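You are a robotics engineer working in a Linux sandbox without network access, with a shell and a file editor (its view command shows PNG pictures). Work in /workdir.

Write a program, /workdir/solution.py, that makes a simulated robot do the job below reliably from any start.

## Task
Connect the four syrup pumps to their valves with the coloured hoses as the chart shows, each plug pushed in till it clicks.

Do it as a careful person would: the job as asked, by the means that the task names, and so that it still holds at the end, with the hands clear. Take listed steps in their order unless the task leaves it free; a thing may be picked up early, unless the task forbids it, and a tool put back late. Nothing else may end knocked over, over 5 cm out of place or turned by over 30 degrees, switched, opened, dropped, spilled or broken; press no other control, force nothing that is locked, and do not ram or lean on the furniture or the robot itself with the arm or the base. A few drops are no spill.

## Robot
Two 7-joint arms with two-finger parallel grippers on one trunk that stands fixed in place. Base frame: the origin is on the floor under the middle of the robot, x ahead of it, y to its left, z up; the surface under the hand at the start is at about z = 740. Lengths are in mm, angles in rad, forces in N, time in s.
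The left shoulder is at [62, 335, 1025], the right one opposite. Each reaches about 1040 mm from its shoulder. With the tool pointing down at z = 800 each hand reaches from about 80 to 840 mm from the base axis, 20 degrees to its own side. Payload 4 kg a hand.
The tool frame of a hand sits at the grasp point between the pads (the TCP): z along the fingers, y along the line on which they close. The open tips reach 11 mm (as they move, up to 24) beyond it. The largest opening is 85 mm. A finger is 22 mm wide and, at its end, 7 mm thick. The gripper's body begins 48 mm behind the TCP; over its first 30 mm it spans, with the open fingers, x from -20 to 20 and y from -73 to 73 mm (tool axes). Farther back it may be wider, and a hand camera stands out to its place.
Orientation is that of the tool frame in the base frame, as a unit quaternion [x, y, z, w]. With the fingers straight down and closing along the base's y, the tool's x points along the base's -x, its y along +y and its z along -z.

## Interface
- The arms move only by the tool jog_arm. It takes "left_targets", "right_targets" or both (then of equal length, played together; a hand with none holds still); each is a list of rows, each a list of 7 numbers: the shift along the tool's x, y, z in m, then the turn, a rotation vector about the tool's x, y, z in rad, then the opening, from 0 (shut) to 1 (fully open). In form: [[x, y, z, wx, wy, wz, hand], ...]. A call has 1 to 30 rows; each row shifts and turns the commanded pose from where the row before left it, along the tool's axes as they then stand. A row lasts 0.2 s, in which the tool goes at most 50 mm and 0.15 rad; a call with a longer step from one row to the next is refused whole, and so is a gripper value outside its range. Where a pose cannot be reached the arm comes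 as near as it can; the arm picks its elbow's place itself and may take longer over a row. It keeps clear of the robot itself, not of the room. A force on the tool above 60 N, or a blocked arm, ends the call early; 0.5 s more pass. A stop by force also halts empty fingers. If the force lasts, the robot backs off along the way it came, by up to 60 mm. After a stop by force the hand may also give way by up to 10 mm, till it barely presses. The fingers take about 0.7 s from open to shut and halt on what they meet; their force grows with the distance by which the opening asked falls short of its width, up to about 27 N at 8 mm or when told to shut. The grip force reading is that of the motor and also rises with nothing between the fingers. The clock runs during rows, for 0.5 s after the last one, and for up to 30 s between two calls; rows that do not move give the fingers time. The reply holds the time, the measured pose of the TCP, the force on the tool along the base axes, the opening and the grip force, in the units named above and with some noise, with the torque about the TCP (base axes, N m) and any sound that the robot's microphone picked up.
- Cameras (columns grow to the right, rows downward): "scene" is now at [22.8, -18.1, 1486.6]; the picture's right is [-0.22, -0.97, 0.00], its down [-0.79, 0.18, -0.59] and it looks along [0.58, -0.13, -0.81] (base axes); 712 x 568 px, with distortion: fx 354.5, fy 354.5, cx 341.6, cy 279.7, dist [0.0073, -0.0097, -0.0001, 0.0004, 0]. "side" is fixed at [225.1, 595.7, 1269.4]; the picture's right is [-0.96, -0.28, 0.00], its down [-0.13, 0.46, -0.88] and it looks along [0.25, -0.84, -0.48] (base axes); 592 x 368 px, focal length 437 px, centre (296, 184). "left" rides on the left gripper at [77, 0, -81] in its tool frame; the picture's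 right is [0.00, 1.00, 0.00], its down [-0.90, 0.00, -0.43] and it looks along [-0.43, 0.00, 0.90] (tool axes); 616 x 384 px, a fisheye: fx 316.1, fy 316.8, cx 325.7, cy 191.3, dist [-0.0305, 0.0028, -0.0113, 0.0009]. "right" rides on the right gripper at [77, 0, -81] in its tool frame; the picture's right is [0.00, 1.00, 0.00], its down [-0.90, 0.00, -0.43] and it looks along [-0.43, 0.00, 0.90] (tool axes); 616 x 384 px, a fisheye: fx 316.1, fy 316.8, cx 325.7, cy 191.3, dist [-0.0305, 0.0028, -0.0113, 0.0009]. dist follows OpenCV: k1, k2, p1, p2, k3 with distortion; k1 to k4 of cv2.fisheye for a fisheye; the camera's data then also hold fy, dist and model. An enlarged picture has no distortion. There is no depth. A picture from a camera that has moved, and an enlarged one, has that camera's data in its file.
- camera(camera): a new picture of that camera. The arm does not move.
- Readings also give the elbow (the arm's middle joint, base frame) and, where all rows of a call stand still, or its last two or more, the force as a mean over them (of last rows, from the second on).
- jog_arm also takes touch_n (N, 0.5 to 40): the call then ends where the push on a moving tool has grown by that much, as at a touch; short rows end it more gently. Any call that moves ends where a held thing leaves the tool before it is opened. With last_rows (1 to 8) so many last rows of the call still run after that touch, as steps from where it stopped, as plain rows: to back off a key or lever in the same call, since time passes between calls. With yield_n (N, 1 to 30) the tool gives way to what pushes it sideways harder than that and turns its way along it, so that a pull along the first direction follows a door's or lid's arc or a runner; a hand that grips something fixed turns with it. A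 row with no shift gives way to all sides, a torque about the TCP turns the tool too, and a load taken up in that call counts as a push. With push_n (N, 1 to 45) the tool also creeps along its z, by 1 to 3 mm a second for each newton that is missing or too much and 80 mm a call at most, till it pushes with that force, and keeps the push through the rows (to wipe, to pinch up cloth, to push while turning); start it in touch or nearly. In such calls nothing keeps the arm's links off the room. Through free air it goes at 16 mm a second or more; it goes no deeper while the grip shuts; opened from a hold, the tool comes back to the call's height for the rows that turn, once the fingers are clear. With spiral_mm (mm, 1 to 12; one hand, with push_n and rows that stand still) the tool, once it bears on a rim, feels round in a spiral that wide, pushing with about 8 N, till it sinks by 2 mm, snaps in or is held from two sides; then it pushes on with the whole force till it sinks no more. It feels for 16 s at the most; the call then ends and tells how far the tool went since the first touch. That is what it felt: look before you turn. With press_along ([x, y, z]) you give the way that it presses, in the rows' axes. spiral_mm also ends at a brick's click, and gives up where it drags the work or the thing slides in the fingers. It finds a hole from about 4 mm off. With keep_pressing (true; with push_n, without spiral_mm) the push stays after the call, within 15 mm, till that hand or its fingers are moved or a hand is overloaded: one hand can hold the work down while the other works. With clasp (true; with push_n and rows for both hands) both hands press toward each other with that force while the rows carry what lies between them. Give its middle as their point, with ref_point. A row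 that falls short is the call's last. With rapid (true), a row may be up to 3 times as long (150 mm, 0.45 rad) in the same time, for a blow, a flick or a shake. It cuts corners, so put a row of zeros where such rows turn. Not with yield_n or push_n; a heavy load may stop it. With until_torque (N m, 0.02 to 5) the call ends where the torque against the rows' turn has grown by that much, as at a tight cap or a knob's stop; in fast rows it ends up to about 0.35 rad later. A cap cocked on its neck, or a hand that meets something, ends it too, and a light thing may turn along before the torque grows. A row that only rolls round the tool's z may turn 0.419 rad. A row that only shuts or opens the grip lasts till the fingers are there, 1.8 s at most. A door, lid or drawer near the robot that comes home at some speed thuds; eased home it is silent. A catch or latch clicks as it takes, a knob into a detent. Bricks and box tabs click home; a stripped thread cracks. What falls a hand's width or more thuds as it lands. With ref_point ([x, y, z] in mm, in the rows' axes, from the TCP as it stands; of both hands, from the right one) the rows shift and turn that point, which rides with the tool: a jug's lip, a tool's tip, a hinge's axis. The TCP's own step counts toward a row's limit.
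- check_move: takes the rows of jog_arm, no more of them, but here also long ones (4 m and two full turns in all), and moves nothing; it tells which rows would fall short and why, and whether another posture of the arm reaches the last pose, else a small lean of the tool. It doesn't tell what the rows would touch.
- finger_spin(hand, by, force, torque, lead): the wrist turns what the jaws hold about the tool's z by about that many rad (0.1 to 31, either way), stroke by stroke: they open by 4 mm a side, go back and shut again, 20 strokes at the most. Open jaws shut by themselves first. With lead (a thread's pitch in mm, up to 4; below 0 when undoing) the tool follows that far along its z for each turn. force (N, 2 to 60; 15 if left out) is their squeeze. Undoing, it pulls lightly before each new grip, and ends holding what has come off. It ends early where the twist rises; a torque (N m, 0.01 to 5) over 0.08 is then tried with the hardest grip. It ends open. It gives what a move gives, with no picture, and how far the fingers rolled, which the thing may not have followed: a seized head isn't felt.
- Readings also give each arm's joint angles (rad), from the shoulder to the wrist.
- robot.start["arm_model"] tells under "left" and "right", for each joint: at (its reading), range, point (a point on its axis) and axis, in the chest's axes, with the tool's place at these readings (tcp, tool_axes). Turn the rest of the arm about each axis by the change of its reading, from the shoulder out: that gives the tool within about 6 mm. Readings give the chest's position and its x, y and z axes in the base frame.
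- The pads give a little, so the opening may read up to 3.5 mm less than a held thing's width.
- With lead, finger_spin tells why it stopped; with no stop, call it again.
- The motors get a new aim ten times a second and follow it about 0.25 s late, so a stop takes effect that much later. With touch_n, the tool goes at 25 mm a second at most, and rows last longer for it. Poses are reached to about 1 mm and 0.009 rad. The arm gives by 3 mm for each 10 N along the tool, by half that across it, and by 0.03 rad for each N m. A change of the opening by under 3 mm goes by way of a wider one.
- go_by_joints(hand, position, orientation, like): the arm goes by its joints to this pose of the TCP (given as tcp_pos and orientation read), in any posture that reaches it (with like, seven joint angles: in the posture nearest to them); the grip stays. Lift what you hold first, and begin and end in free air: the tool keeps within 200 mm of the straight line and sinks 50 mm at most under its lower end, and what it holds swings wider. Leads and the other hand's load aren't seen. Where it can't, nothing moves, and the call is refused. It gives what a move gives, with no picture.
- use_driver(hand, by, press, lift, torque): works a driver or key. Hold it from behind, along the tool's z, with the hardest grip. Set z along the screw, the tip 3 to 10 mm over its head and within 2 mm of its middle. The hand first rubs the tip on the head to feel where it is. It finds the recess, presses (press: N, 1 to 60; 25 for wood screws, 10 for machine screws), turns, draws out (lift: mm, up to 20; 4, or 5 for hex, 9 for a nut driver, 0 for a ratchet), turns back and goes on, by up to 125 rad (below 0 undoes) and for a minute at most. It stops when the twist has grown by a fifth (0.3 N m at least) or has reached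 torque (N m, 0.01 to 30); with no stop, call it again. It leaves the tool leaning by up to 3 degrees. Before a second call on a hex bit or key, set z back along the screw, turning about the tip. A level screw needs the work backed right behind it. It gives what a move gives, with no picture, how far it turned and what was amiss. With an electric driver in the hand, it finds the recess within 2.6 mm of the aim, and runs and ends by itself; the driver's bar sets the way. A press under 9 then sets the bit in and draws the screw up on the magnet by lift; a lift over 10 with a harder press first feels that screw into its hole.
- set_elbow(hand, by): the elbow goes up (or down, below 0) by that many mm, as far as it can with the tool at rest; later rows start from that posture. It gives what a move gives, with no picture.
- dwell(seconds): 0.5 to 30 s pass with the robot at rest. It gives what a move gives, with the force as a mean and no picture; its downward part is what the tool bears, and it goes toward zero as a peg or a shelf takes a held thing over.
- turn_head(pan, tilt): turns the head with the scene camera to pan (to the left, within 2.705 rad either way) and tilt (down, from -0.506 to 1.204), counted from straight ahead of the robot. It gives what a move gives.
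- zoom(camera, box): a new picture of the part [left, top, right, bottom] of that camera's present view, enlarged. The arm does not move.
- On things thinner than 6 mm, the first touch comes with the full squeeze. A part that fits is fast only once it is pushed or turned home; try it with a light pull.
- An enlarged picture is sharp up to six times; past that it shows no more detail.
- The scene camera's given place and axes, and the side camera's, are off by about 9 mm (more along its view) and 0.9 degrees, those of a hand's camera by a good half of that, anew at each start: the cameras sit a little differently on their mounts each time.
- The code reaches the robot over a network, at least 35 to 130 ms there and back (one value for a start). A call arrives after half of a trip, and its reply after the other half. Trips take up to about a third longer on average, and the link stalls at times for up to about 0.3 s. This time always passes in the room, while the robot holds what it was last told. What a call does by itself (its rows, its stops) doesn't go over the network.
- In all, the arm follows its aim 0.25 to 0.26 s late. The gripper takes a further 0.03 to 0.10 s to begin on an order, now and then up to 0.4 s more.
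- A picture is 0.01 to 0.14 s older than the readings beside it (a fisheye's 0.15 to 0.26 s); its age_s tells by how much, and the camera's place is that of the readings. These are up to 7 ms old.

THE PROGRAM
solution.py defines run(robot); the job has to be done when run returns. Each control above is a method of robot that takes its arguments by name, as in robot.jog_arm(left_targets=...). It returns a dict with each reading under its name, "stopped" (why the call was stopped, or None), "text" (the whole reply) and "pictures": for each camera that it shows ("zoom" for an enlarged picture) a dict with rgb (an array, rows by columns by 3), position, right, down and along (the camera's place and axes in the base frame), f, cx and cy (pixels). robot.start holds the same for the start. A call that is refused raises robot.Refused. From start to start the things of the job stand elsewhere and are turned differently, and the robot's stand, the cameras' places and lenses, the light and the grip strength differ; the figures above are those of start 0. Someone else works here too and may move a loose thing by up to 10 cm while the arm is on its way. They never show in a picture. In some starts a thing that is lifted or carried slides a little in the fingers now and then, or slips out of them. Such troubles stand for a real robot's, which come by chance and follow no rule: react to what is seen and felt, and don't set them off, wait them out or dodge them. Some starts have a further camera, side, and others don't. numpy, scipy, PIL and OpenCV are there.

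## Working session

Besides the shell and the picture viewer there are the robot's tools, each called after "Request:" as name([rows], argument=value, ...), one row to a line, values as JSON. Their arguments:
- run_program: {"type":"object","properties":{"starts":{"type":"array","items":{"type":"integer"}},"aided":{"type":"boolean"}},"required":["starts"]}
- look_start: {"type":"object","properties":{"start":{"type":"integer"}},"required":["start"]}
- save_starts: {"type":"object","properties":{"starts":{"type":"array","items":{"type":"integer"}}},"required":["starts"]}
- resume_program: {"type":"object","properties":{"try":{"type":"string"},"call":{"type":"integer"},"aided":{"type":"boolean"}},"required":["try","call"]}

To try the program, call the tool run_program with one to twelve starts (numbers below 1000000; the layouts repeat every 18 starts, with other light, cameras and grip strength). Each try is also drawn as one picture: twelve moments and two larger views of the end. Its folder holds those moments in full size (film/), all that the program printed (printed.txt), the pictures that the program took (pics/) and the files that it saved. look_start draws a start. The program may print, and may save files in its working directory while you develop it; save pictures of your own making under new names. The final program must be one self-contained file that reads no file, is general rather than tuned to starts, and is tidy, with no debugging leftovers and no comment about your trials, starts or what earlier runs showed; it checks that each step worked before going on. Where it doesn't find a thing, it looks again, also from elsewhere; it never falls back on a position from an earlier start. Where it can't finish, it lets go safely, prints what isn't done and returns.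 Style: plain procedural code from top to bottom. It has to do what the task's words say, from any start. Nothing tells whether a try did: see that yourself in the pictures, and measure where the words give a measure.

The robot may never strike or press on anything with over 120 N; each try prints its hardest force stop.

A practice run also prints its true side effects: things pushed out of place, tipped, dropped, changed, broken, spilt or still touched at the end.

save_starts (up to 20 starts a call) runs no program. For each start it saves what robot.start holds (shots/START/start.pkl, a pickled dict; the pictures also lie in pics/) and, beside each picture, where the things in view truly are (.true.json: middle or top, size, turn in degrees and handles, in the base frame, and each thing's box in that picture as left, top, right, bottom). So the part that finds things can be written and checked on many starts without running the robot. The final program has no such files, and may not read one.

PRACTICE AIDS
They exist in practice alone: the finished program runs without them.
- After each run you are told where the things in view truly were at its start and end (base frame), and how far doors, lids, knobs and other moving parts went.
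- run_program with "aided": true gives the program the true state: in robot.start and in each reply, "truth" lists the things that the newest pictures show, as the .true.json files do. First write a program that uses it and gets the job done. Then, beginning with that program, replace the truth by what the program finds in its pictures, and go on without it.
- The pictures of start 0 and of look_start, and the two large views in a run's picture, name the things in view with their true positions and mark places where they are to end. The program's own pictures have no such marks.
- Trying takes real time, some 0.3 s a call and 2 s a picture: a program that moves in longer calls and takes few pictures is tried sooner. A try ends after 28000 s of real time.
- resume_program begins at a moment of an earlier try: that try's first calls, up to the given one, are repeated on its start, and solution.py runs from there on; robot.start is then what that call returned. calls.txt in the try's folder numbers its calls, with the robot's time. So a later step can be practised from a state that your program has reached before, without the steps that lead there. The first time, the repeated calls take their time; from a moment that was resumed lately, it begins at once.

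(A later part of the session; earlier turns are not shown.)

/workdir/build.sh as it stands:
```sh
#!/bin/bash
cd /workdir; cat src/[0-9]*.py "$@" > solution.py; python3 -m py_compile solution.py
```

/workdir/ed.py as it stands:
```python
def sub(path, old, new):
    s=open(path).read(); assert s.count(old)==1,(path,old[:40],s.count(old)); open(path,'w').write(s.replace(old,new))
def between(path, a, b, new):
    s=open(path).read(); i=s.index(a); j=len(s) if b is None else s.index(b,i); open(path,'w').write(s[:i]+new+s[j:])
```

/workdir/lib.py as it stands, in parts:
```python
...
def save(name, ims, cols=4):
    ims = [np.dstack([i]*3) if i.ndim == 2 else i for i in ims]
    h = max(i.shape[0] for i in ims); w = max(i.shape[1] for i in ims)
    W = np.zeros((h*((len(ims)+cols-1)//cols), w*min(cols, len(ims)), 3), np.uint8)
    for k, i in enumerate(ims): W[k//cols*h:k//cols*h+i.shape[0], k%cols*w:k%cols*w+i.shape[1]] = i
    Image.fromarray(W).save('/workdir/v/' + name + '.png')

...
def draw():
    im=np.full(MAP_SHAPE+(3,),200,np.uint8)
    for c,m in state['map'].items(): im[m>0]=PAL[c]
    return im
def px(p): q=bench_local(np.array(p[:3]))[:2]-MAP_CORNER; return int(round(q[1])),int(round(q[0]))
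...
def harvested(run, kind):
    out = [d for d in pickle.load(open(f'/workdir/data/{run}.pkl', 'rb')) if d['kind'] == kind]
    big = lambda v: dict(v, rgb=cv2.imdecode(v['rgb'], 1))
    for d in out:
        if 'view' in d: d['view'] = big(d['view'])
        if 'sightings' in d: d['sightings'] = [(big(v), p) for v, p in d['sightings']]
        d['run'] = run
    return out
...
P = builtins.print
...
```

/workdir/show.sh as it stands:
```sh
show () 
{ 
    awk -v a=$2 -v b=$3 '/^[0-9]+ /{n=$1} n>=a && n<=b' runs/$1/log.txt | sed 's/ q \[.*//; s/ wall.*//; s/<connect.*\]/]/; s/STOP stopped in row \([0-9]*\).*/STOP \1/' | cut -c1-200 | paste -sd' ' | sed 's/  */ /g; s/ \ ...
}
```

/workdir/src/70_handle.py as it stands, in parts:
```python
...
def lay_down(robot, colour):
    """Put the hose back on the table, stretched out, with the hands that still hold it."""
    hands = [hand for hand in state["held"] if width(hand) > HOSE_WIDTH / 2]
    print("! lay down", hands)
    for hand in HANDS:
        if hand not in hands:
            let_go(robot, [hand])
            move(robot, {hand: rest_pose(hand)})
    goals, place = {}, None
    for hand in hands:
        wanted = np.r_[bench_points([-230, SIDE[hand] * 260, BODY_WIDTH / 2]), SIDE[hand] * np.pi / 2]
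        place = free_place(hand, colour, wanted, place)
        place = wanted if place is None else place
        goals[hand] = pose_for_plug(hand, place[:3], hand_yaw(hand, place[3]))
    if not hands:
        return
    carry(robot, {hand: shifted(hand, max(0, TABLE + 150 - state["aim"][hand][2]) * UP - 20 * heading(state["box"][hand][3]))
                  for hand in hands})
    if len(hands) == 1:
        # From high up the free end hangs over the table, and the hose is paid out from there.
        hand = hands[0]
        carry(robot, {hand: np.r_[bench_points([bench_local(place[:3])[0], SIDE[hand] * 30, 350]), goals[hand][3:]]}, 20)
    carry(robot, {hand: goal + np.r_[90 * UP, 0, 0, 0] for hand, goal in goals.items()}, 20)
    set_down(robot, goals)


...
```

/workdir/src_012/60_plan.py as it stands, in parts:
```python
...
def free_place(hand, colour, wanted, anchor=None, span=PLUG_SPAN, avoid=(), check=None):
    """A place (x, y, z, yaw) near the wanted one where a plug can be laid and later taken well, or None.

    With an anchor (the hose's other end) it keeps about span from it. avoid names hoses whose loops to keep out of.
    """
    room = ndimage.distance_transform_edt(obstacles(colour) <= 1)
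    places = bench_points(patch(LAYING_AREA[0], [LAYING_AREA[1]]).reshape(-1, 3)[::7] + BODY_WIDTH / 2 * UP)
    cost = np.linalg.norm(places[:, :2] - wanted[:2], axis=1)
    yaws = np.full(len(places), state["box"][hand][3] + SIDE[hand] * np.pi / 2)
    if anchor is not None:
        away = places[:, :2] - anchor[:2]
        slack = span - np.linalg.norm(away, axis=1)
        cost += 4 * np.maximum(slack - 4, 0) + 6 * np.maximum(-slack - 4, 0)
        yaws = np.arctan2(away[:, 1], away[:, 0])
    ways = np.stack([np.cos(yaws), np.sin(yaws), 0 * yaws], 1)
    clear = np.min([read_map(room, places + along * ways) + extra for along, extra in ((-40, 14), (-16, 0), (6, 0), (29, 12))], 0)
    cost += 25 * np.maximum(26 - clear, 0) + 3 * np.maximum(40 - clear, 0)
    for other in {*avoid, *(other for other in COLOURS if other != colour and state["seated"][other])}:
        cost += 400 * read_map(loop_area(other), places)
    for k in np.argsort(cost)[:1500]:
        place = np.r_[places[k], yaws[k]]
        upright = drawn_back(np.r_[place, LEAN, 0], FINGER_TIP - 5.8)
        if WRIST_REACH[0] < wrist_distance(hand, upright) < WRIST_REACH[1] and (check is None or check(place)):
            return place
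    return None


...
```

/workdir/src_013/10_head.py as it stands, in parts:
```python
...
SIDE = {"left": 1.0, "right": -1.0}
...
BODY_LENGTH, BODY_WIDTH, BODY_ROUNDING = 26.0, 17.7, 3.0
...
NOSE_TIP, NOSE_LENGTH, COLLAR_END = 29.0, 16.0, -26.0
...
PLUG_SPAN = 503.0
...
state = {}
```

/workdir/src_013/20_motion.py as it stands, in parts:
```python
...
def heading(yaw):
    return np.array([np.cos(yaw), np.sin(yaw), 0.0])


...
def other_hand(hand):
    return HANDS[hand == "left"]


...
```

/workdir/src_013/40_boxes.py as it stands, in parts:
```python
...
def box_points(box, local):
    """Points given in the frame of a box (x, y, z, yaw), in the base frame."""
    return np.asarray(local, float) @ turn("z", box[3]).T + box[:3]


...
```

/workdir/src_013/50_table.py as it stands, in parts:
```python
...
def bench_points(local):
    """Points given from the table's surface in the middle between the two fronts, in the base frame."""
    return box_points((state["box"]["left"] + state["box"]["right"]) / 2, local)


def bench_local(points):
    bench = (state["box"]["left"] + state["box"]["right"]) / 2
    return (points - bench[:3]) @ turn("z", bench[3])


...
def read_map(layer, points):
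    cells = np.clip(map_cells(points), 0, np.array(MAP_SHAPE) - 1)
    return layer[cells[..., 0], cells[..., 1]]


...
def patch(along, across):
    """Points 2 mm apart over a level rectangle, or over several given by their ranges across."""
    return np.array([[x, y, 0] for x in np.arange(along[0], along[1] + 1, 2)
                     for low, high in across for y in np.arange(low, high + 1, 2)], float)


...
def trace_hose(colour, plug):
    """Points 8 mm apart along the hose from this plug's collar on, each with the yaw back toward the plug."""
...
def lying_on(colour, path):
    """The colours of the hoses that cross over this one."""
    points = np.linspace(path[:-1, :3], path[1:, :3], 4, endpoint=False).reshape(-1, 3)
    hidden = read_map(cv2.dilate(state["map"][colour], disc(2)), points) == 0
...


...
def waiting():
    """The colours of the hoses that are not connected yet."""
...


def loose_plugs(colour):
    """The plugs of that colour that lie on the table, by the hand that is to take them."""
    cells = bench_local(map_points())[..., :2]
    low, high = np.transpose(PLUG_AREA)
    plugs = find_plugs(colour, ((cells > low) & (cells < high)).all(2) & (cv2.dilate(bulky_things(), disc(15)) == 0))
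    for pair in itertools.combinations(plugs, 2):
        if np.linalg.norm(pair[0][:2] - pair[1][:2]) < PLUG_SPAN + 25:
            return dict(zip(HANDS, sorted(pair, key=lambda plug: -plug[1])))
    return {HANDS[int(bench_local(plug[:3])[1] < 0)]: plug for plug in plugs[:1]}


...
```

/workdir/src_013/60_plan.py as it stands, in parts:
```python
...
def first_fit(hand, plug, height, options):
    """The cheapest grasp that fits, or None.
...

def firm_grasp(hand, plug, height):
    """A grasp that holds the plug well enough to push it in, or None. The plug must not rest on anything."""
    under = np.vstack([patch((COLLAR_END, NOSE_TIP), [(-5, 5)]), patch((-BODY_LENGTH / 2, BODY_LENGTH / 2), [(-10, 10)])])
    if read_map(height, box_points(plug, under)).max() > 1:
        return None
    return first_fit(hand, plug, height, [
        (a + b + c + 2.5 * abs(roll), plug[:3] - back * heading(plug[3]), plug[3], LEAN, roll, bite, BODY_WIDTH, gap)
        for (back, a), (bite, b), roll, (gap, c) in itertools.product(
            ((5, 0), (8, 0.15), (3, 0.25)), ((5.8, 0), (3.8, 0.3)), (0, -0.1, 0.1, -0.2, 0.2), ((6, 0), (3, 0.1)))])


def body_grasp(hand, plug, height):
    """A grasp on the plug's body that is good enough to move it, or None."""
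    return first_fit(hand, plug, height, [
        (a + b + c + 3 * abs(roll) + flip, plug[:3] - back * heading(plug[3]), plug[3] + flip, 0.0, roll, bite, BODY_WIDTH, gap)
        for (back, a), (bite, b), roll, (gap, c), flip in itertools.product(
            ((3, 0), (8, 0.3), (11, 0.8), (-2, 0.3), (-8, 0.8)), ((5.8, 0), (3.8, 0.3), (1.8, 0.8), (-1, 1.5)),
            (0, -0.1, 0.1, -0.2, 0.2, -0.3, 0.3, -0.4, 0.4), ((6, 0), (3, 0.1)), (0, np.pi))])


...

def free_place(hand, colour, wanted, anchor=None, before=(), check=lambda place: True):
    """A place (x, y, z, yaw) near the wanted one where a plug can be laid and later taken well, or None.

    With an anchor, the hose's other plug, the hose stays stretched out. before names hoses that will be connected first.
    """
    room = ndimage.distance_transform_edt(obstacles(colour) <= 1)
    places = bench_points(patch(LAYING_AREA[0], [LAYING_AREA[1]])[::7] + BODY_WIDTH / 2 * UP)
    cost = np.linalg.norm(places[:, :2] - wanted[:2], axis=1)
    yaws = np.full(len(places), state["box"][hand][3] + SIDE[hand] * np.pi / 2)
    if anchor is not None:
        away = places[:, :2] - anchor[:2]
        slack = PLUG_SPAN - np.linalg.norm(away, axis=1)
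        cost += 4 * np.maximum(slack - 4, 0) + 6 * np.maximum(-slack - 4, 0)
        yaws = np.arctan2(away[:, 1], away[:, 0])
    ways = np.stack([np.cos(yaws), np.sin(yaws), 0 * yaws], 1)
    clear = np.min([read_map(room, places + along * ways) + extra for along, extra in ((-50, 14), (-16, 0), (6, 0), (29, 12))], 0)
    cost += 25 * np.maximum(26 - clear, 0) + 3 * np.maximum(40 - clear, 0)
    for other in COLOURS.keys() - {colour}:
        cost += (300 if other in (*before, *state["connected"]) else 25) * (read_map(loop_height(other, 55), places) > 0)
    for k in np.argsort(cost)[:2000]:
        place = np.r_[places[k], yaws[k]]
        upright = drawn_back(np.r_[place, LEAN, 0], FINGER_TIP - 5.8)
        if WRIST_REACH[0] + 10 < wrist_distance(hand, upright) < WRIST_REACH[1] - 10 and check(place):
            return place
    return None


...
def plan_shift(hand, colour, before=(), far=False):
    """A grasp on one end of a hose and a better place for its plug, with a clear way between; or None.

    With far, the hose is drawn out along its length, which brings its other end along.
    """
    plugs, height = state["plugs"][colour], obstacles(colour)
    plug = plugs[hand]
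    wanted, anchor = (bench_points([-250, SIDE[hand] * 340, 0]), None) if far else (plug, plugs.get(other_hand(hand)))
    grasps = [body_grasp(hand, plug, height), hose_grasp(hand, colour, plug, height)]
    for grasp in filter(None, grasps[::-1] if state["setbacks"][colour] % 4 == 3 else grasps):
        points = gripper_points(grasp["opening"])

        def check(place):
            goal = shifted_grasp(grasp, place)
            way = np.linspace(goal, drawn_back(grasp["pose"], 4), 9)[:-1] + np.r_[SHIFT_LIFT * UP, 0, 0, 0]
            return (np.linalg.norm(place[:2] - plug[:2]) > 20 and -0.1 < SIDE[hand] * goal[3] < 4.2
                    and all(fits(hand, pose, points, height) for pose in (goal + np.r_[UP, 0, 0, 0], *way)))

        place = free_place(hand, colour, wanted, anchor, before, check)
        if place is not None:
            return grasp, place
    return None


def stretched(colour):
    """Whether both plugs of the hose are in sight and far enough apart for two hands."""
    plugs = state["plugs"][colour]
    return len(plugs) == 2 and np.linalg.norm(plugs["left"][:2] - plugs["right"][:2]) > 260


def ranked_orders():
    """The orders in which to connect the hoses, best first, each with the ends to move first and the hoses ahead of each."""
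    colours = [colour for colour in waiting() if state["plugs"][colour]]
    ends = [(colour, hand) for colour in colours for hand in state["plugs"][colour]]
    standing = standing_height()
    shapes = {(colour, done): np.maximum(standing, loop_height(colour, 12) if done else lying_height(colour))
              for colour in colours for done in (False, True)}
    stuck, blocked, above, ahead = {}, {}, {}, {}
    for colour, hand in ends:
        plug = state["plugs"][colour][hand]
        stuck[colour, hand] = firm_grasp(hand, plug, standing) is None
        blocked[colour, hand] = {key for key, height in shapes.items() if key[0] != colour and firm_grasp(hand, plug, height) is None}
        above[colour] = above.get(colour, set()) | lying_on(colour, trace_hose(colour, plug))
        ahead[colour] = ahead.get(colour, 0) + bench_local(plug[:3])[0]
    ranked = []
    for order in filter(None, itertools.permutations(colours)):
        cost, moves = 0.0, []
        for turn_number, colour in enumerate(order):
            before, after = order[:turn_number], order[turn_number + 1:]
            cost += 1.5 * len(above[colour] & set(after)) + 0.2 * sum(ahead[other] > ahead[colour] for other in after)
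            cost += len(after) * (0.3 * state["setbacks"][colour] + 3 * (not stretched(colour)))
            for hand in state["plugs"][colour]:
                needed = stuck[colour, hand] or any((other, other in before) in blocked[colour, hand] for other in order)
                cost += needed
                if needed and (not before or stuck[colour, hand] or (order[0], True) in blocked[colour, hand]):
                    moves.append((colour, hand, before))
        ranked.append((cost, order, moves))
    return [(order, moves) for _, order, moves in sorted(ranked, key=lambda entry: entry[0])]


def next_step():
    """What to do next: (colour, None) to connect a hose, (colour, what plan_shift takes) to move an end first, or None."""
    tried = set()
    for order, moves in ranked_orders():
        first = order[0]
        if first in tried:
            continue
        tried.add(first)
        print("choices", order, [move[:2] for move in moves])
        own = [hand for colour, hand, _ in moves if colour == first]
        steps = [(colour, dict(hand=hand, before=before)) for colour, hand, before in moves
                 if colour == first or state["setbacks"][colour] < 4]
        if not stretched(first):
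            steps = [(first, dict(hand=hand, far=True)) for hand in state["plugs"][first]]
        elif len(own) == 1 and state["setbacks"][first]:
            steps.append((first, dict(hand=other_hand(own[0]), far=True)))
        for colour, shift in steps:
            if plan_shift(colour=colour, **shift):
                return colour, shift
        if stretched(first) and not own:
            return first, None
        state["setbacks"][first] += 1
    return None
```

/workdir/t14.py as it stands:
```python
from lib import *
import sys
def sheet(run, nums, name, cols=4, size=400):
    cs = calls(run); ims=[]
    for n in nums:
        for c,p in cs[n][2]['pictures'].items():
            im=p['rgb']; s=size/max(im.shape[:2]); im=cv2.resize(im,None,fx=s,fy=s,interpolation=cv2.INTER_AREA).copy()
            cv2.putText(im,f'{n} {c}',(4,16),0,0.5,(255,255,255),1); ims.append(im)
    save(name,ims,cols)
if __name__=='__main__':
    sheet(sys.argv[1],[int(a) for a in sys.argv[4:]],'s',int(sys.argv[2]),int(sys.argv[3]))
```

View /workdir/v/s.png

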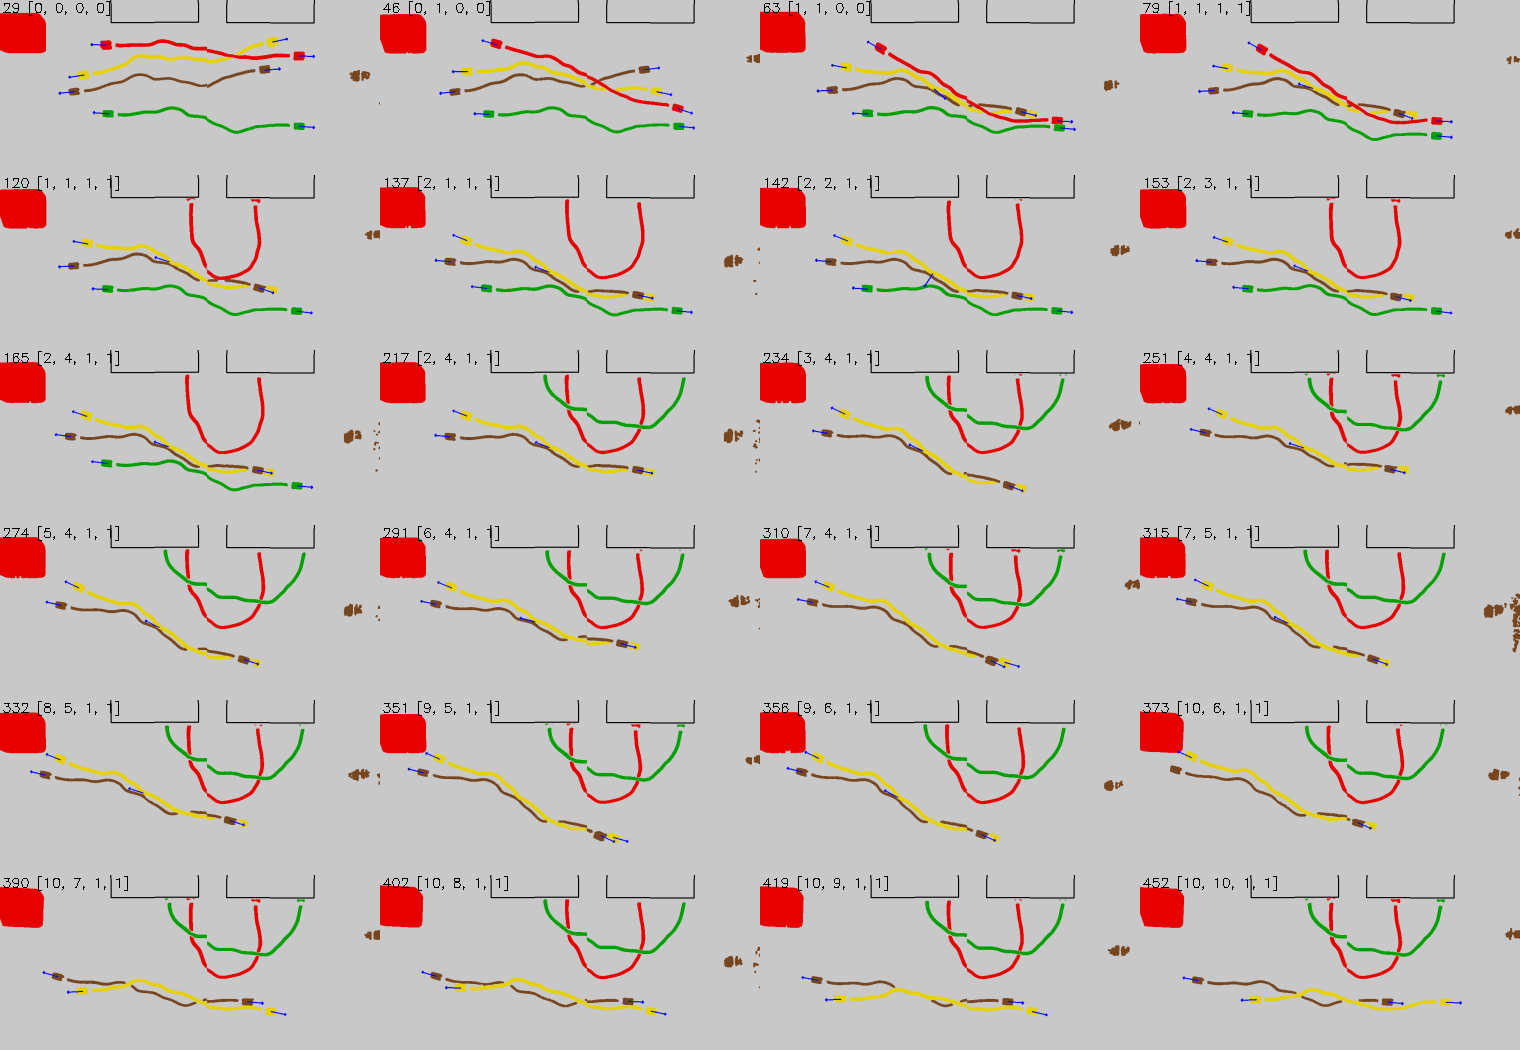

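```bash
cd /workdir; . ./show.sh; show 013_start6 217 234 | cut -c1-170; grep -n 'zoom' runs/013_start6/log.txt | awk -F'[: ]' '$2>=46 && $2<=260 {printf "%s%s ", $2, $4}' | sed 's/\[look//g' | cut -c1-1500
```

```text
217 zoom [look<survey<do_job] {'camera': 'right', 'box': [174, 21, 433, 249]} >> choices ('brown', 'yellow') [('brown', 'right'), ('yellow', 'right')]
218 jog_arm [move<hover<shift_end<do_job] 381.7 l [421.9, 348.4, 1069.6] ylr 12 -0 -0 F [-0.4, 0.4, 0.5] w 27.9 g 0.0 381.7 r [432.2, -261.3, 899.6] ylr -102 9 -0 F [0.3,
219 zoom [look<inspect_plug<hover<shift_end] {'camera': 'right', 'box': [234, 36, 405, 193]} >> shift right brown [ 428.3 -269.6 749.4 -1.8] [ 390.1 -250.4 749.4 -1.8] {'
220 jog_arm [move<take<shift_end<do_job] 384.2 r [428.9, -267.1, 902.1] ylr -102 0 0 F [0.2, 0.3, -0.6] w 29.8 g 0.0
221 jog_arm [move<take<shift_end<do_job] 385.8 r [428.3, -266.2, 822.0] ylr -102 -0 -0 F [-0.5, 1.0, -1.3] w 29.8 g 0.1
222 zoom [look<inspect_plug<take<shift_end] {'camera': 'right', 'box': [203, 87, 427, 289]}
223 jog_arm [move<take<shift_end<do_job] 387.8 r [428.8, -268.5, 793.7] ylr -101 -0 -0 F [0.2, -0.2, 0.4] w 29.8 g 0.0
224 jog_arm [move<take<shift_end<do_job] {'touch_n': 4} 390.4 r [429.1, -268.5, 767.3] ylr -101 -0 -0 F [-0.5, -1.0, -0.2] w 29.8 g 0.1 >> take right brown 0.2 [ 428.7 -2
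225 jog_arm [set_grip<take<shift_end<do_job] 391.6 r [429.2, -268.4, 767.4] ylr -101 0 0 F [-0.3, -0.8, -0.5] w 17.9 g 25.1
226 jog_arm [move<shift_end<do_job] 393.1 r [429.4, -267.8, 790.8] ylr -101 0 -0 F [0.3, -1.2, -0.6] w 17.9 g 24.9
227 jog_arm [move<set_down<shift_end<do_job] 394.5 r [392.3, -247.5, 792.1] ylr -105 -0 0 F [0.7, -0.2, -0.3] w 17.9 g 24.7
228 jog_arm [move<set_down<shift_end<do_job] {'touch_n': 3} 396.9 r [391.1, -247.2, 768.6] ylr -105 -0 0 F [0.1, 0.7, -0.7] w 17.9 g 24.9
229 jog_arm [let_go<set_down<shift_end<do_job] 398.3 r [391.1, -247.3, 768.7] ylr -105 -0 0 F [-0.1, 0.9, -0.4] w 28.0 g 0.1
230 jog_arm [move<let_go<set_down<shift_end] 399.9 r [391.4, -246.5, 797.5] ylr -105 -0 0 F [0.8, -0.7, -0.1] w 28.0 g 0.1
231 jog_arm [move<let_go<set_down<shift_end] 401.6 r [391.4, -244.3, 929.6] ylr -105 -0 -0 F [-0.1, 0.4, 0.0] w 28.0 g 0.2
232 jog_arm [move<survey<do_job] 405.0 l [500.5, 48.8, 1138.4] ylr 4 -0 0 F [-0.1, -0.3, 1.0] w 27.9 g 0.1 405.0 r [502.9, -332.1, 1140.2] ylr -2 -0 0 F [0.2, -0.4, 0.6] 
233 zoom [look<survey<do_job] {'camera': 'left', 'box': [191, 0, 501, 243]}
234 zoom [look<survey<do_job] {'camera': 'right', 'box': [187, 0, 461, 240]} >> choices ('brown', 'yellow') [('brown', 'right'), ('yellow', 'right')]
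46<survey<do_job] 48<inspect_plug<hover<shift_end] 51<inspect_plug<take<shift_end] 62<survey<do_job] 63<survey<do_job] 65<inspect_plug<hover<shift_end] 78<survey<do_job] 79<survey<do_job] 81<inspect_plug<hover<connect] 82<inspect_plug<hover<connect] 85<inspect_plug<take<connect] 89<inspect_held<connect<do_job] 92<inspect_plug<take<connect] 96<inspect_held<connect<do_job] 101<inspect_held<line_up<push_in] 108<inspect_held<line_up<push_in] 119<survey<do_job] 120<survey<do_job] 122<inspect_plug<hover<shift_end] 125<inspect_plug<take<shift_end] 136<survey<do_job] 137<survey<do_job] 139<inspect_plug<hover<shift_end] 141<survey<do_job] 142<survey<do_job] 144<inspect_plug<hover<shift_end] 147<inspect_plug<take<shift_end] 152<survey<do_job] 153<survey<do_job] 155<inspect_plug<hover<shift_end] 164<survey<do_job] 165<survey<do_job] 167<inspect_plug<hover<connect] 168<inspect_plug<hover<connect] 171<inspect_plug<take<connect] 175<inspect_held<connect<do_job] 178<inspect_plug<take<connect] 182<inspect_held<connect<do_job] 187<inspect_held<line_up<push_in] 194<inspect_held<line_up<push_in] 200<learn_from_miss<push_in<plug_in] 203<inspect_held<line_up<push_in] 216<survey<do_job] 217<survey<do_job] 219<inspect_plug<hover<shift_end] 222<inspect_plug<take<shift_end] 233<survey<do_job] 234<survey<do_job] 236<inspect_plug<hover<shift_end] 239<inspect_plug<take<shift_end] 250<survey<do_job] 251<survey<do_job] 253<inspect_plug<hover<connect] 254<inspect_plug<hover<connect] 256<inspect_plug<hover<
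```

```bash
cd /workdir; python3 t14.py 013_start6 4 370 51 122 125 219 222 236 239 256
```

```text
(no output)
```

View /workdir/v/s.png

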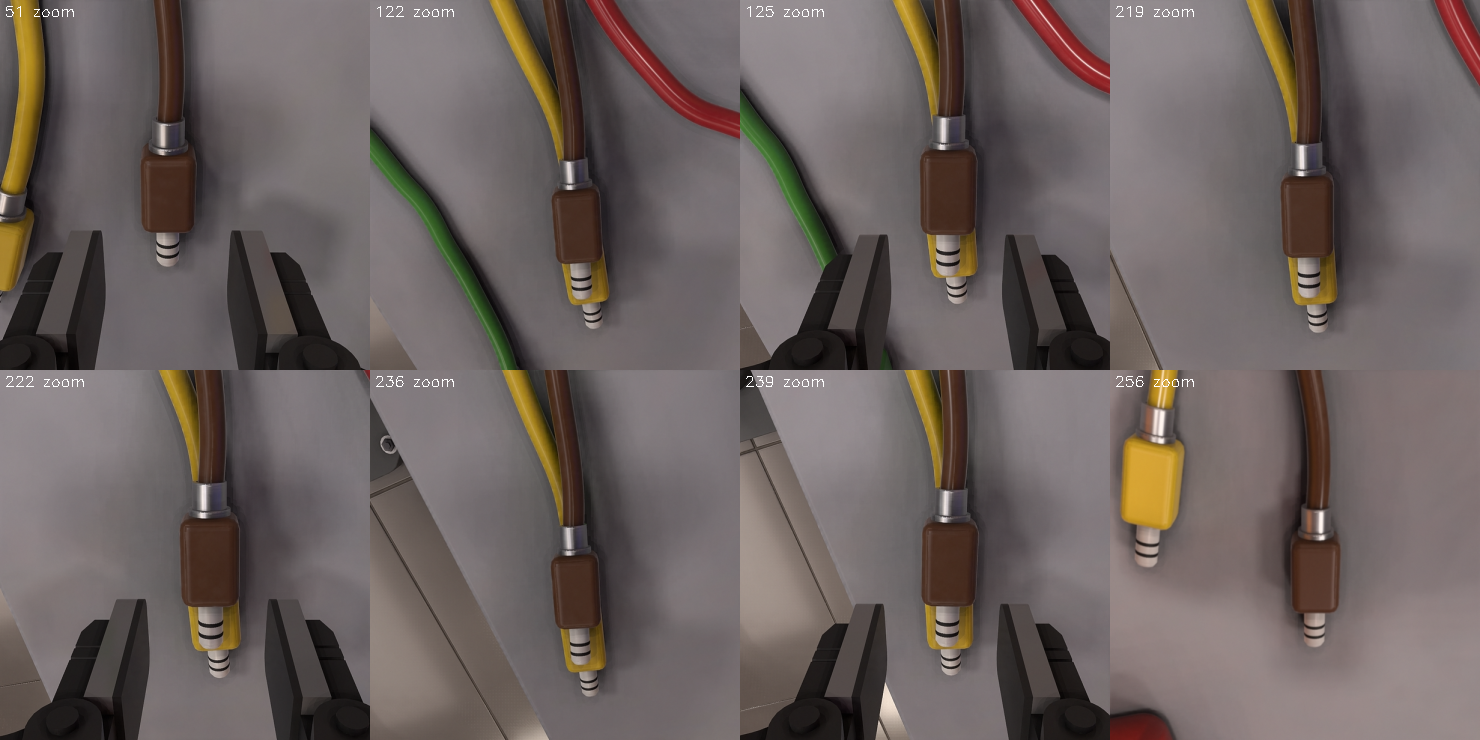

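```bash
cd /workdir; . ./show.sh; show 013_start6 432 450 | cut -c1-230; ls runs/013_start6/film | head -20; cat t24.py
```

```text
432 zoom [look<inspect_plug<take]}
433 jog_arm [move<take] 763.5 r [392.4, -286.5, 790.8] ylr -100 9 -0 F [0.1, 0.0, -0.6] w 29.7 g 0.0
434 jog_arm [move<take] {'touch_n': 4} 766.1 r [391.3, -289.8, 766.2] ylr -100 9 -0 F [0.5, 1.0, 0.6] w 29.7 g 0.1 >> take right yellow -0.7 [ 392.4 -289.6 766.9 -1.7 0.2 0. ]
435 jog_arm [set_grip<take] 767.4 r [391.3, -289.8, 766.2] ylr -100 9 -0 F [0.6, 0.4, 0.0] w 18.0 g 25.1
436 zoom [look<inspect_held]} >> nose 1.08 >> held right tipped -0.2 slid -0.6 aside -0.4
437 jog_arm [move<carry<bring_over] 768.9 l [418.5, 190.7, 801.9] ylr 88 9 0 F [0.1, -0.2, -0.3] w 18.2 g 24.9 768.9 r [391.0, -284.4, 800.5] ylr -100 9 0 F [0.6, 0.2, 0.1] w 0.0 g 19.1 >> ! lay down ['left']
438 jog_arm [let_go<lay_down] 770.4 r [391.0, -284.3, 800.4] ylr -99 9 -0 F [0.0, 1.5, -0.3] w 18.0 g 0.1
439 jog_arm [move<let_go<lay_down] 771.8 r [392.8, -278.2, 831.0] ylr -99 9 -0 F [-0.4, -0.6, 0.1] w 18.0 g 0.1
440 jog_arm [move<let_go<lay_down] 773.2 r [394.5, -262.6, 929.2] ylr -100 9 0 F [0.4, 0.4, 0.5] w 18.0 g 0.1
441 jog_arm [move<lay_down] 776.6 r [422.2, -350.0, 1069.3] ylr -11 -0 -0 F [-0.2, -0.6, -0.4] w 18.0 g 0.1
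442 jog_arm [move<carry<lay_down] 778.3 l [402.2, 192.2, 889.6] ylr 88 9 0 F [0.4, -0.3, -0.3] w 18.2 g 24.7
443 jog_arm [move<carry<lay_down] 783.0 l [416.9, -109.7, 1091.5] ylr 90 10 -0 F [-0.5, -0.8, -0.3] w 18.2 g 24.6
444 jog_arm [move<carry<lay_down] 787.0 l [417.4, 105.1, 857.4] ylr 90 10 -0 F [0.9, -0.7, -0.4] w 18.2 g 24.6
445 jog_arm [move<set_down<lay_down] 788.8 l [418.9, 106.4, 788.1] ylr 90 10 -0 F [0.0, -0.7, -0.7] w 18.2 g 24.6
446 jog_arm [move<set_down<lay_down] {'touch_n': 3} 791.2 l [416.7, 106.7, 766.1] ylr 90 11 0 F [-0.4, -0.3, 0.6] w 18.2 g 24.7
447 jog_arm [let_go<set_down<lay_down] 792.7 l [416.7, 106.8, 766.2] ylr 90 11 0 F [0.3, -0.2, 0.3] w 28.1 g 0.1
448 jog_arm [move<let_go<set_down<lay_down] 794.3 l [416.5, 100.1, 796.5] ylr 90 11 0 F [0.0, -0.4, -0.5] w 28.1 g 0.0
449 jog_arm [move<let_go<set_down<lay_down] 795.9 l [418.4, 74.5, 928.4] ylr 90 10 0 F [-1.0, 0.5, -0.4] w 28.1 g 0.0
450 jog_arm [move<survey<do_job] 799.3 l [559.5, 110.2, 1119.0] ylr 3 0 0 F [0.4, -0.1, 0.3] w 28.1 g 0.2 799.3 r [560.8, -391.6, 1121.4] ylr -3 0 -0 F [0.1, 0.3, -0.4] w 18.0 g 0.1
00_0s.png
01_38s.png
02_89s.png
03_130s.png
04_204s.png
05_294s.png
06_459s.png
07_631s.png
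08_783s.png
09_926s.png
10_1140s.png
11_1317s.png
from lib import *
import lib, time
ims=[]
for s in (0,1,2,3,4,5,7,8,9,10,11):
    d=harvested(f'012_start{s}','plan')[0]; state.update(d['state']); state['connected']=set()
    t=time.time(); state['plugs']={c:loose_plugs(c) for c in COLOURS}; t1=time.time()
    order,moves=ranked_orders()[0]; t2=time.time(); st=next_step(); t3=time.time()
    P(s,order,[m[:2] for m in moves],st,'%.1f %.1f %.1f'%(t1-t,t2-t1,t3-t2))
    im=draw()
    for c in COLOURS:
        for h,p in state['plugs'][c].items(): cv2.arrowedLine(im,px(p),px(p[:3]+35*heading(p[3])),(0,0,255) if h=='left' else (255,0,255),2)
    for c,h,b in moves:
        pl=plan_shift(h,c,b)
        if pl: g,p=pl; cv2.circle(im,px(g['pose']),7,(0,0,0),2); cv2.arrowedLine(im,px(g['plug']),px(p),(0,0,0),2)
        else: P('  no plan',c,h)
    for b in state['box'].values(): cv2.line(im,px(box_points(b,[0,-115,0])),px(box_points(b,[0,115,0])),(0,0,0),3)
    im=im[30:430,60:900][::-1,::-1].copy(); cv2.putText(im,f"{s} "+''.join(c[0] for c in order),(5,385),0,1.2,(0,0,0),2)
    ims.append(cv2.resize(im,None,fx=0.5,fy=0.5,interpolation=cv2.INTER_AREA))
save('s',ims,4)
```

View /workdir/runs/013_start6/film/08_783s.png

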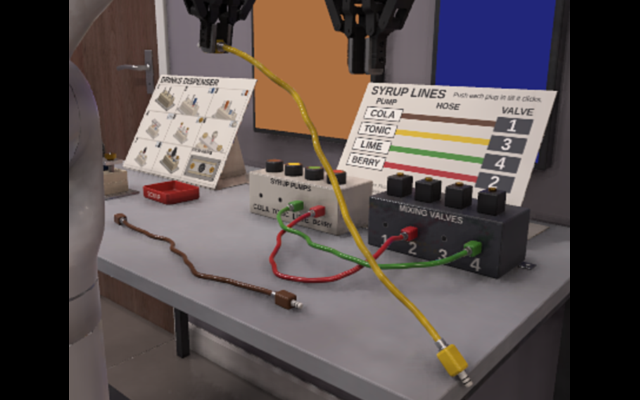

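```bash
cd /workdir; python3 - <<'EOF'
from ed import *
sub('src/70_handle.py','SIDE[hand] * 30, 350]','SIDE[hand] * 160, 350]')
sub('src/70_handle.py','''        place = free_place(hand, colour, wanted, place)
''','''        place = free_place(hand, colour, wanted, place, PLUG_SPAN)
''')
sub('src/50_table.py','''        if np.linalg.norm(pair[0][:2] - pair[1][:2]) < PLUG_SPAN + 25:''','''        if -140 < np.linalg.norm(pair[0][:2] - pair[1][:2]) - PLUG_SPAN < 25:''')
p='src/60_plan.py'
between(p,'def firm_grasp','    return first_fit(hand, plug, height, [\n        (a + b + c + 2.5','''def crowded(plug, height):
    """Whether the plug lies on or under something."""
    outline = np.vstack([patch((COLLAR_END, NOSE_TIP), [(-5, 5)]), patch((-BODY_LENGTH / 2, BODY_LENGTH / 2), [(-10, 10)])])
    return read_map(height, box_points(plug, outline)).max() > 1


def firm_grasp(hand, plug, height):
    """A grasp that holds the plug well enough to push it in, or None."""
    if crowded(plug, height):
        return None
''')
sub(p,'''    """A grasp on the plug's body that is good enough to move it, or None."""
''','''    """A grasp on the plug's body that is good enough to move it, or None. It keeps above what the plug may rest on."""
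    bites = ((-1, 0), (1.8, 1)) if crowded(plug, height) else ((5.8, 0), (3.8, 0.3), (1.8, 0.8), (-1, 1.5))
''')
sub(p,'''(-8, 0.8)), ((5.8, 0), (3.8, 0.3), (1.8, 0.8), (-1, 1.5)),''','''(-8, 0.8)), bites,''')
sub(p,'def free_place(hand, colour, wanted, anchor=None, before=(), check=lambda place: True):','def free_place(hand, colour, wanted, anchor, span, before=(), check=lambda place: True):')
sub(p,'''    With an anchor, the hose's other plug, the hose stays stretched out. before names hoses that will be connected first.''','''    It lies span from the anchor, the hose's other plug, if that is known. before names hoses that will be connected first.''')
sub(p,'''        slack = PLUG_SPAN - np.linalg.norm(away, axis=1)
        cost += 4 * np.maximum(slack - 4, 0) + 6 * np.maximum(-slack - 4, 0)
''','''        slack = span - np.linalg.norm(away, axis=1)
        cost += 5 * np.maximum(slack, 0) + 3 * np.maximum(-slack - 8, 0)
''')
between(p,'''    wanted, anchor = (bench_points([-250''','''    grasps = [body_grasp''','''    wanted, anchor = plug, plugs.get(other_hand(hand))
    if far:
        wanted, anchor = bench_points([-250, bench_local(plug[:3])[1] + SIDE[hand] * 90, 0]), None
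    span = None if anchor is None else np.linalg.norm(plug[:2] - anchor[:2])
''')
sub(p,'''np.linalg.norm(place[:2] - plug[:2]) > 20 and''','''np.linalg.norm(place[:2] - plug[:2]) > (60 if far else 20) and''')
sub(p,'free_place(hand, colour, wanted, anchor, before, check)','free_place(hand, colour, wanted, anchor, span, before, check)')
between(p,'def stretched','def ranked_orders','')
between(p,'    stuck, blocked, above, ahead =','    return [(order, moves) for','''    stuck, blocked, trapped, above, ahead = {}, {}, {}, {}, {}
    for colour, hand in ends:
        plug, others = state["plugs"][colour][hand], [other for other in colours if other != colour]
        stuck[colour, hand] = firm_grasp(hand, plug, standing) is None
        blocked[colour, hand] = {key for key, height in shapes.items() if key[0] != colour and firm_grasp(hand, plug, height) is None}
        trapped[colour, hand] = [other for other in others if (other, True) in blocked[colour, hand]
                                 and body_grasp(hand, plug, shapes[other, True]) is None]
        above[colour] = above.get(colour, set()) | lying_on(colour, trace_hose(colour, plug))
        ahead[colour] = ahead.get(colour, 0) + bench_local(plug[:3])[0]
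    ranked = []
    for order in filter(None, itertools.permutations(colours)):
        cost, moves = 0.0, []
        for number, colour in enumerate(order):
            before, after = order[:number], order[number + 1:]
            cost += 1.5 * len(above[colour] & set(after)) + 0.2 * sum(ahead[other] > ahead[colour] for other in after)
            cost += len(after) * (0.3 * state["setbacks"][colour] + 3 * (len(state["plugs"][colour]) < 2))
            for hand in state["plugs"][colour]:
                if stuck[colour, hand] or any((other, other in before) in blocked[colour, hand] for other in order):
                    # An end is moved when its turn comes, or before a connected hose would shut it in.
                    when = min([number] + [order.index(other) for other in trapped[colour, hand]])
                    cost += 1 + 2 * len(above[colour] & set(order[when:]))
                    if when == 0:
                        moves.append((colour, hand, before))
        ranked.append((cost, order, moves))
''')
between(p,'''        if not stretched(first):''','''        state["setbacks"][first] += 1''','''        whole = len(state["plugs"][first]) == 2
        if not whole:
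            steps = [(first, dict(hand=hand, far=True)) for hand in state["plugs"][first]]
        elif len(own) == 1 and state["setbacks"][first]:
            steps.insert(0 if state["setbacks"][first] % 3 == 2 else len(steps), (first, dict(hand=other_hand(own[0]), far=True)))
        for colour, shift in steps:
            if plan_shift(colour=colour, **shift):
                return colour, shift
        if whole and not own:
            return first, None
''')
EOF
cat > t24.py <<'EOF'
from lib import *
import lib, time
ims=[]
for s in sys.argv[1:]:
    s,_,k=s.partition(':')
    d=harvested(s,'plan')[int(k or 0)]; state.update(d['state']); state['connected']=set(state['connected']) if k else set()
    t=time.time(); state['plugs']={c:loose_plugs(c) for c in waiting()}; t1=time.time()
    order,moves=ranked_orders()[0]; t2=time.time(); st=next_step(); t3=time.time()
    P(s,order,[m[:2] for m in moves],st,'%.1f %.1f %.1f'%(t1-t,t2-t1,t3-t2))
    im=draw()
    for c in waiting():
        for h,p in state['plugs'][c].items(): cv2.arrowedLine(im,px(p),px(p[:3]+35*heading(p[3])),(0,0,255) if h=='left' else (255,0,255),2)
    if st and st[1]:
        g,p=plan_shift(colour=st[0],**st[1]); cv2.circle(im,px(g['pose']),7,(0,0,0),2); cv2.arrowedLine(im,px(g['plug']),px(p),(0,0,0),2)
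    for b in state['box'].values(): cv2.line(im,px(box_points(b,[0,-115,0])),px(box_points(b,[0,115,0])),(0,0,0),3)
    im=im[30:430,60:900][::-1,::-1].copy(); cv2.putText(im,f"{s[9:]}:{k} "+''.join(c[0] for c in order),(5,385),0,1.2,(0,0,0),2)
    ims.append(cv2.resize(im,None,fx=0.45,fy=0.45,interpolation=cv2.INTER_AREA))
save('s',ims,4)
EOF
python3 t24.py 012_start{0,1,2,3,4,5,7,8,9,10,11} 013_start6 013_start6:{1,2,4,9}
```

```text
012_start0 ('yellow', 'red', 'brown', 'green') [] ('yellow', None) 3.6 0.6 0.5
012_start1 ('red', 'yellow', 'brown', 'green') [] ('red', None) 2.5 0.6 0.6
012_start2 ('yellow', 'red', 'green', 'brown') [('yellow', 'left')] ('yellow', {'hand': 'left', 'before': ()}) 3.1 0.9 1.0
012_start3 ('yellow', 'brown', 'red', 'green') [('brown', 'right')] ('brown', {'hand': 'right', 'before': ('yellow',)}) 3.9 0.9 1.1
012_start4 ('yellow', 'red', 'brown', 'green') [('yellow', 'left'), ('yellow', 'right')] ('yellow', {'hand': 'left', 'before': ()}) 3.5 1.1 1.4
012_start5 ('yellow', 'red', 'green', 'brown') [('yellow', 'right'), ('red', 'left')] ('yellow', {'hand': 'right', 'before': ()}) 3.1 1.3 1.6
012_start7 ('red', 'yellow', 'brown', 'green') [] ('red', None) 2.5 1.6 1.6
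012_start8 ('yellow', 'red', 'brown', 'green') [('yellow', 'left')] ('yellow', {'hand': 'left', 'before': ()}) 3.3 0.6 0.8
012_start9 ('brown', 'yellow', 'red', 'green') [('brown', 'right')] ('brown', {'hand': 'right', 'before': ()}) 2.8 1.2 1.5
012_start10 ('yellow', 'red', 'brown', 'green') [('yellow', 'right')] ('yellow', {'hand': 'right', 'before': ()}) 2.6 1.0 1.0
012_start11 ('red', 'yellow', 'brown', 'green') [] ('red', None) 2.7 0.6 0.6
013_start6 ('brown', 'red', 'yellow', 'green') [] ('brown', None) 2.6 1.0 1.0
013_start6 ('brown', 'red', 'green', 'yellow') [('red', 'left')] ('red', {'hand': 'left', 'before': ('brown',)}) 2.3 0.8 0.9
013_start6 ('red', 'green', 'yellow', 'brown') [('red', 'right')] ('green', {'hand': 'right', 'before': ()}) 3.6 0.4 0.9
013_start6 ('brown', 'green', 'yellow') [('brown', 'right')] ('brown', {'hand': 'right', 'before': ()}) 1.4 0.2 0.5
013_start6 ('yellow', 'brown') [] ('yellow', {'hand': 'left', 'far': True}) 1.0 0.1 0.3
```

View /workdir/v/s.png

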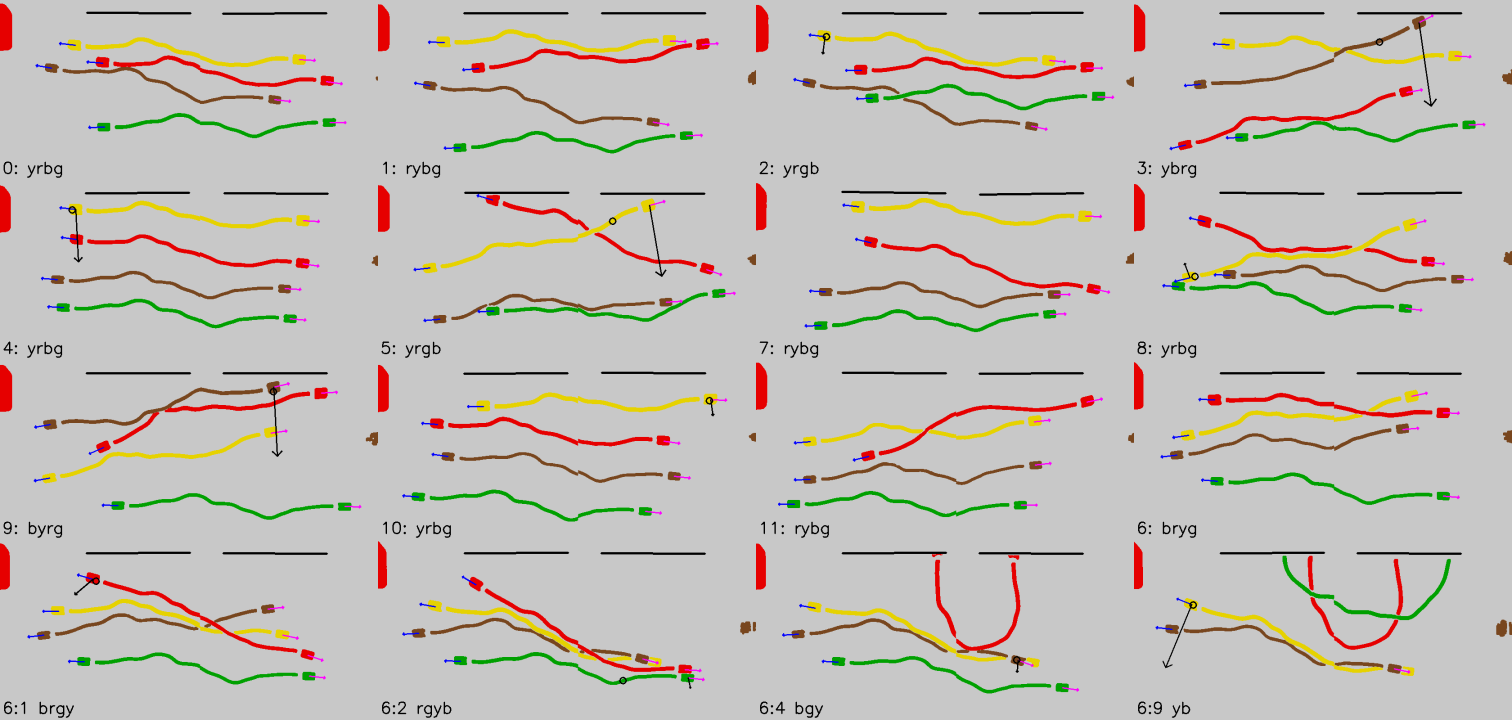

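```bash
cd /workdir; ./build.sh dev_log.py && rm -rf src_014 && cp -r src src_014
```

```text
(no output)
```

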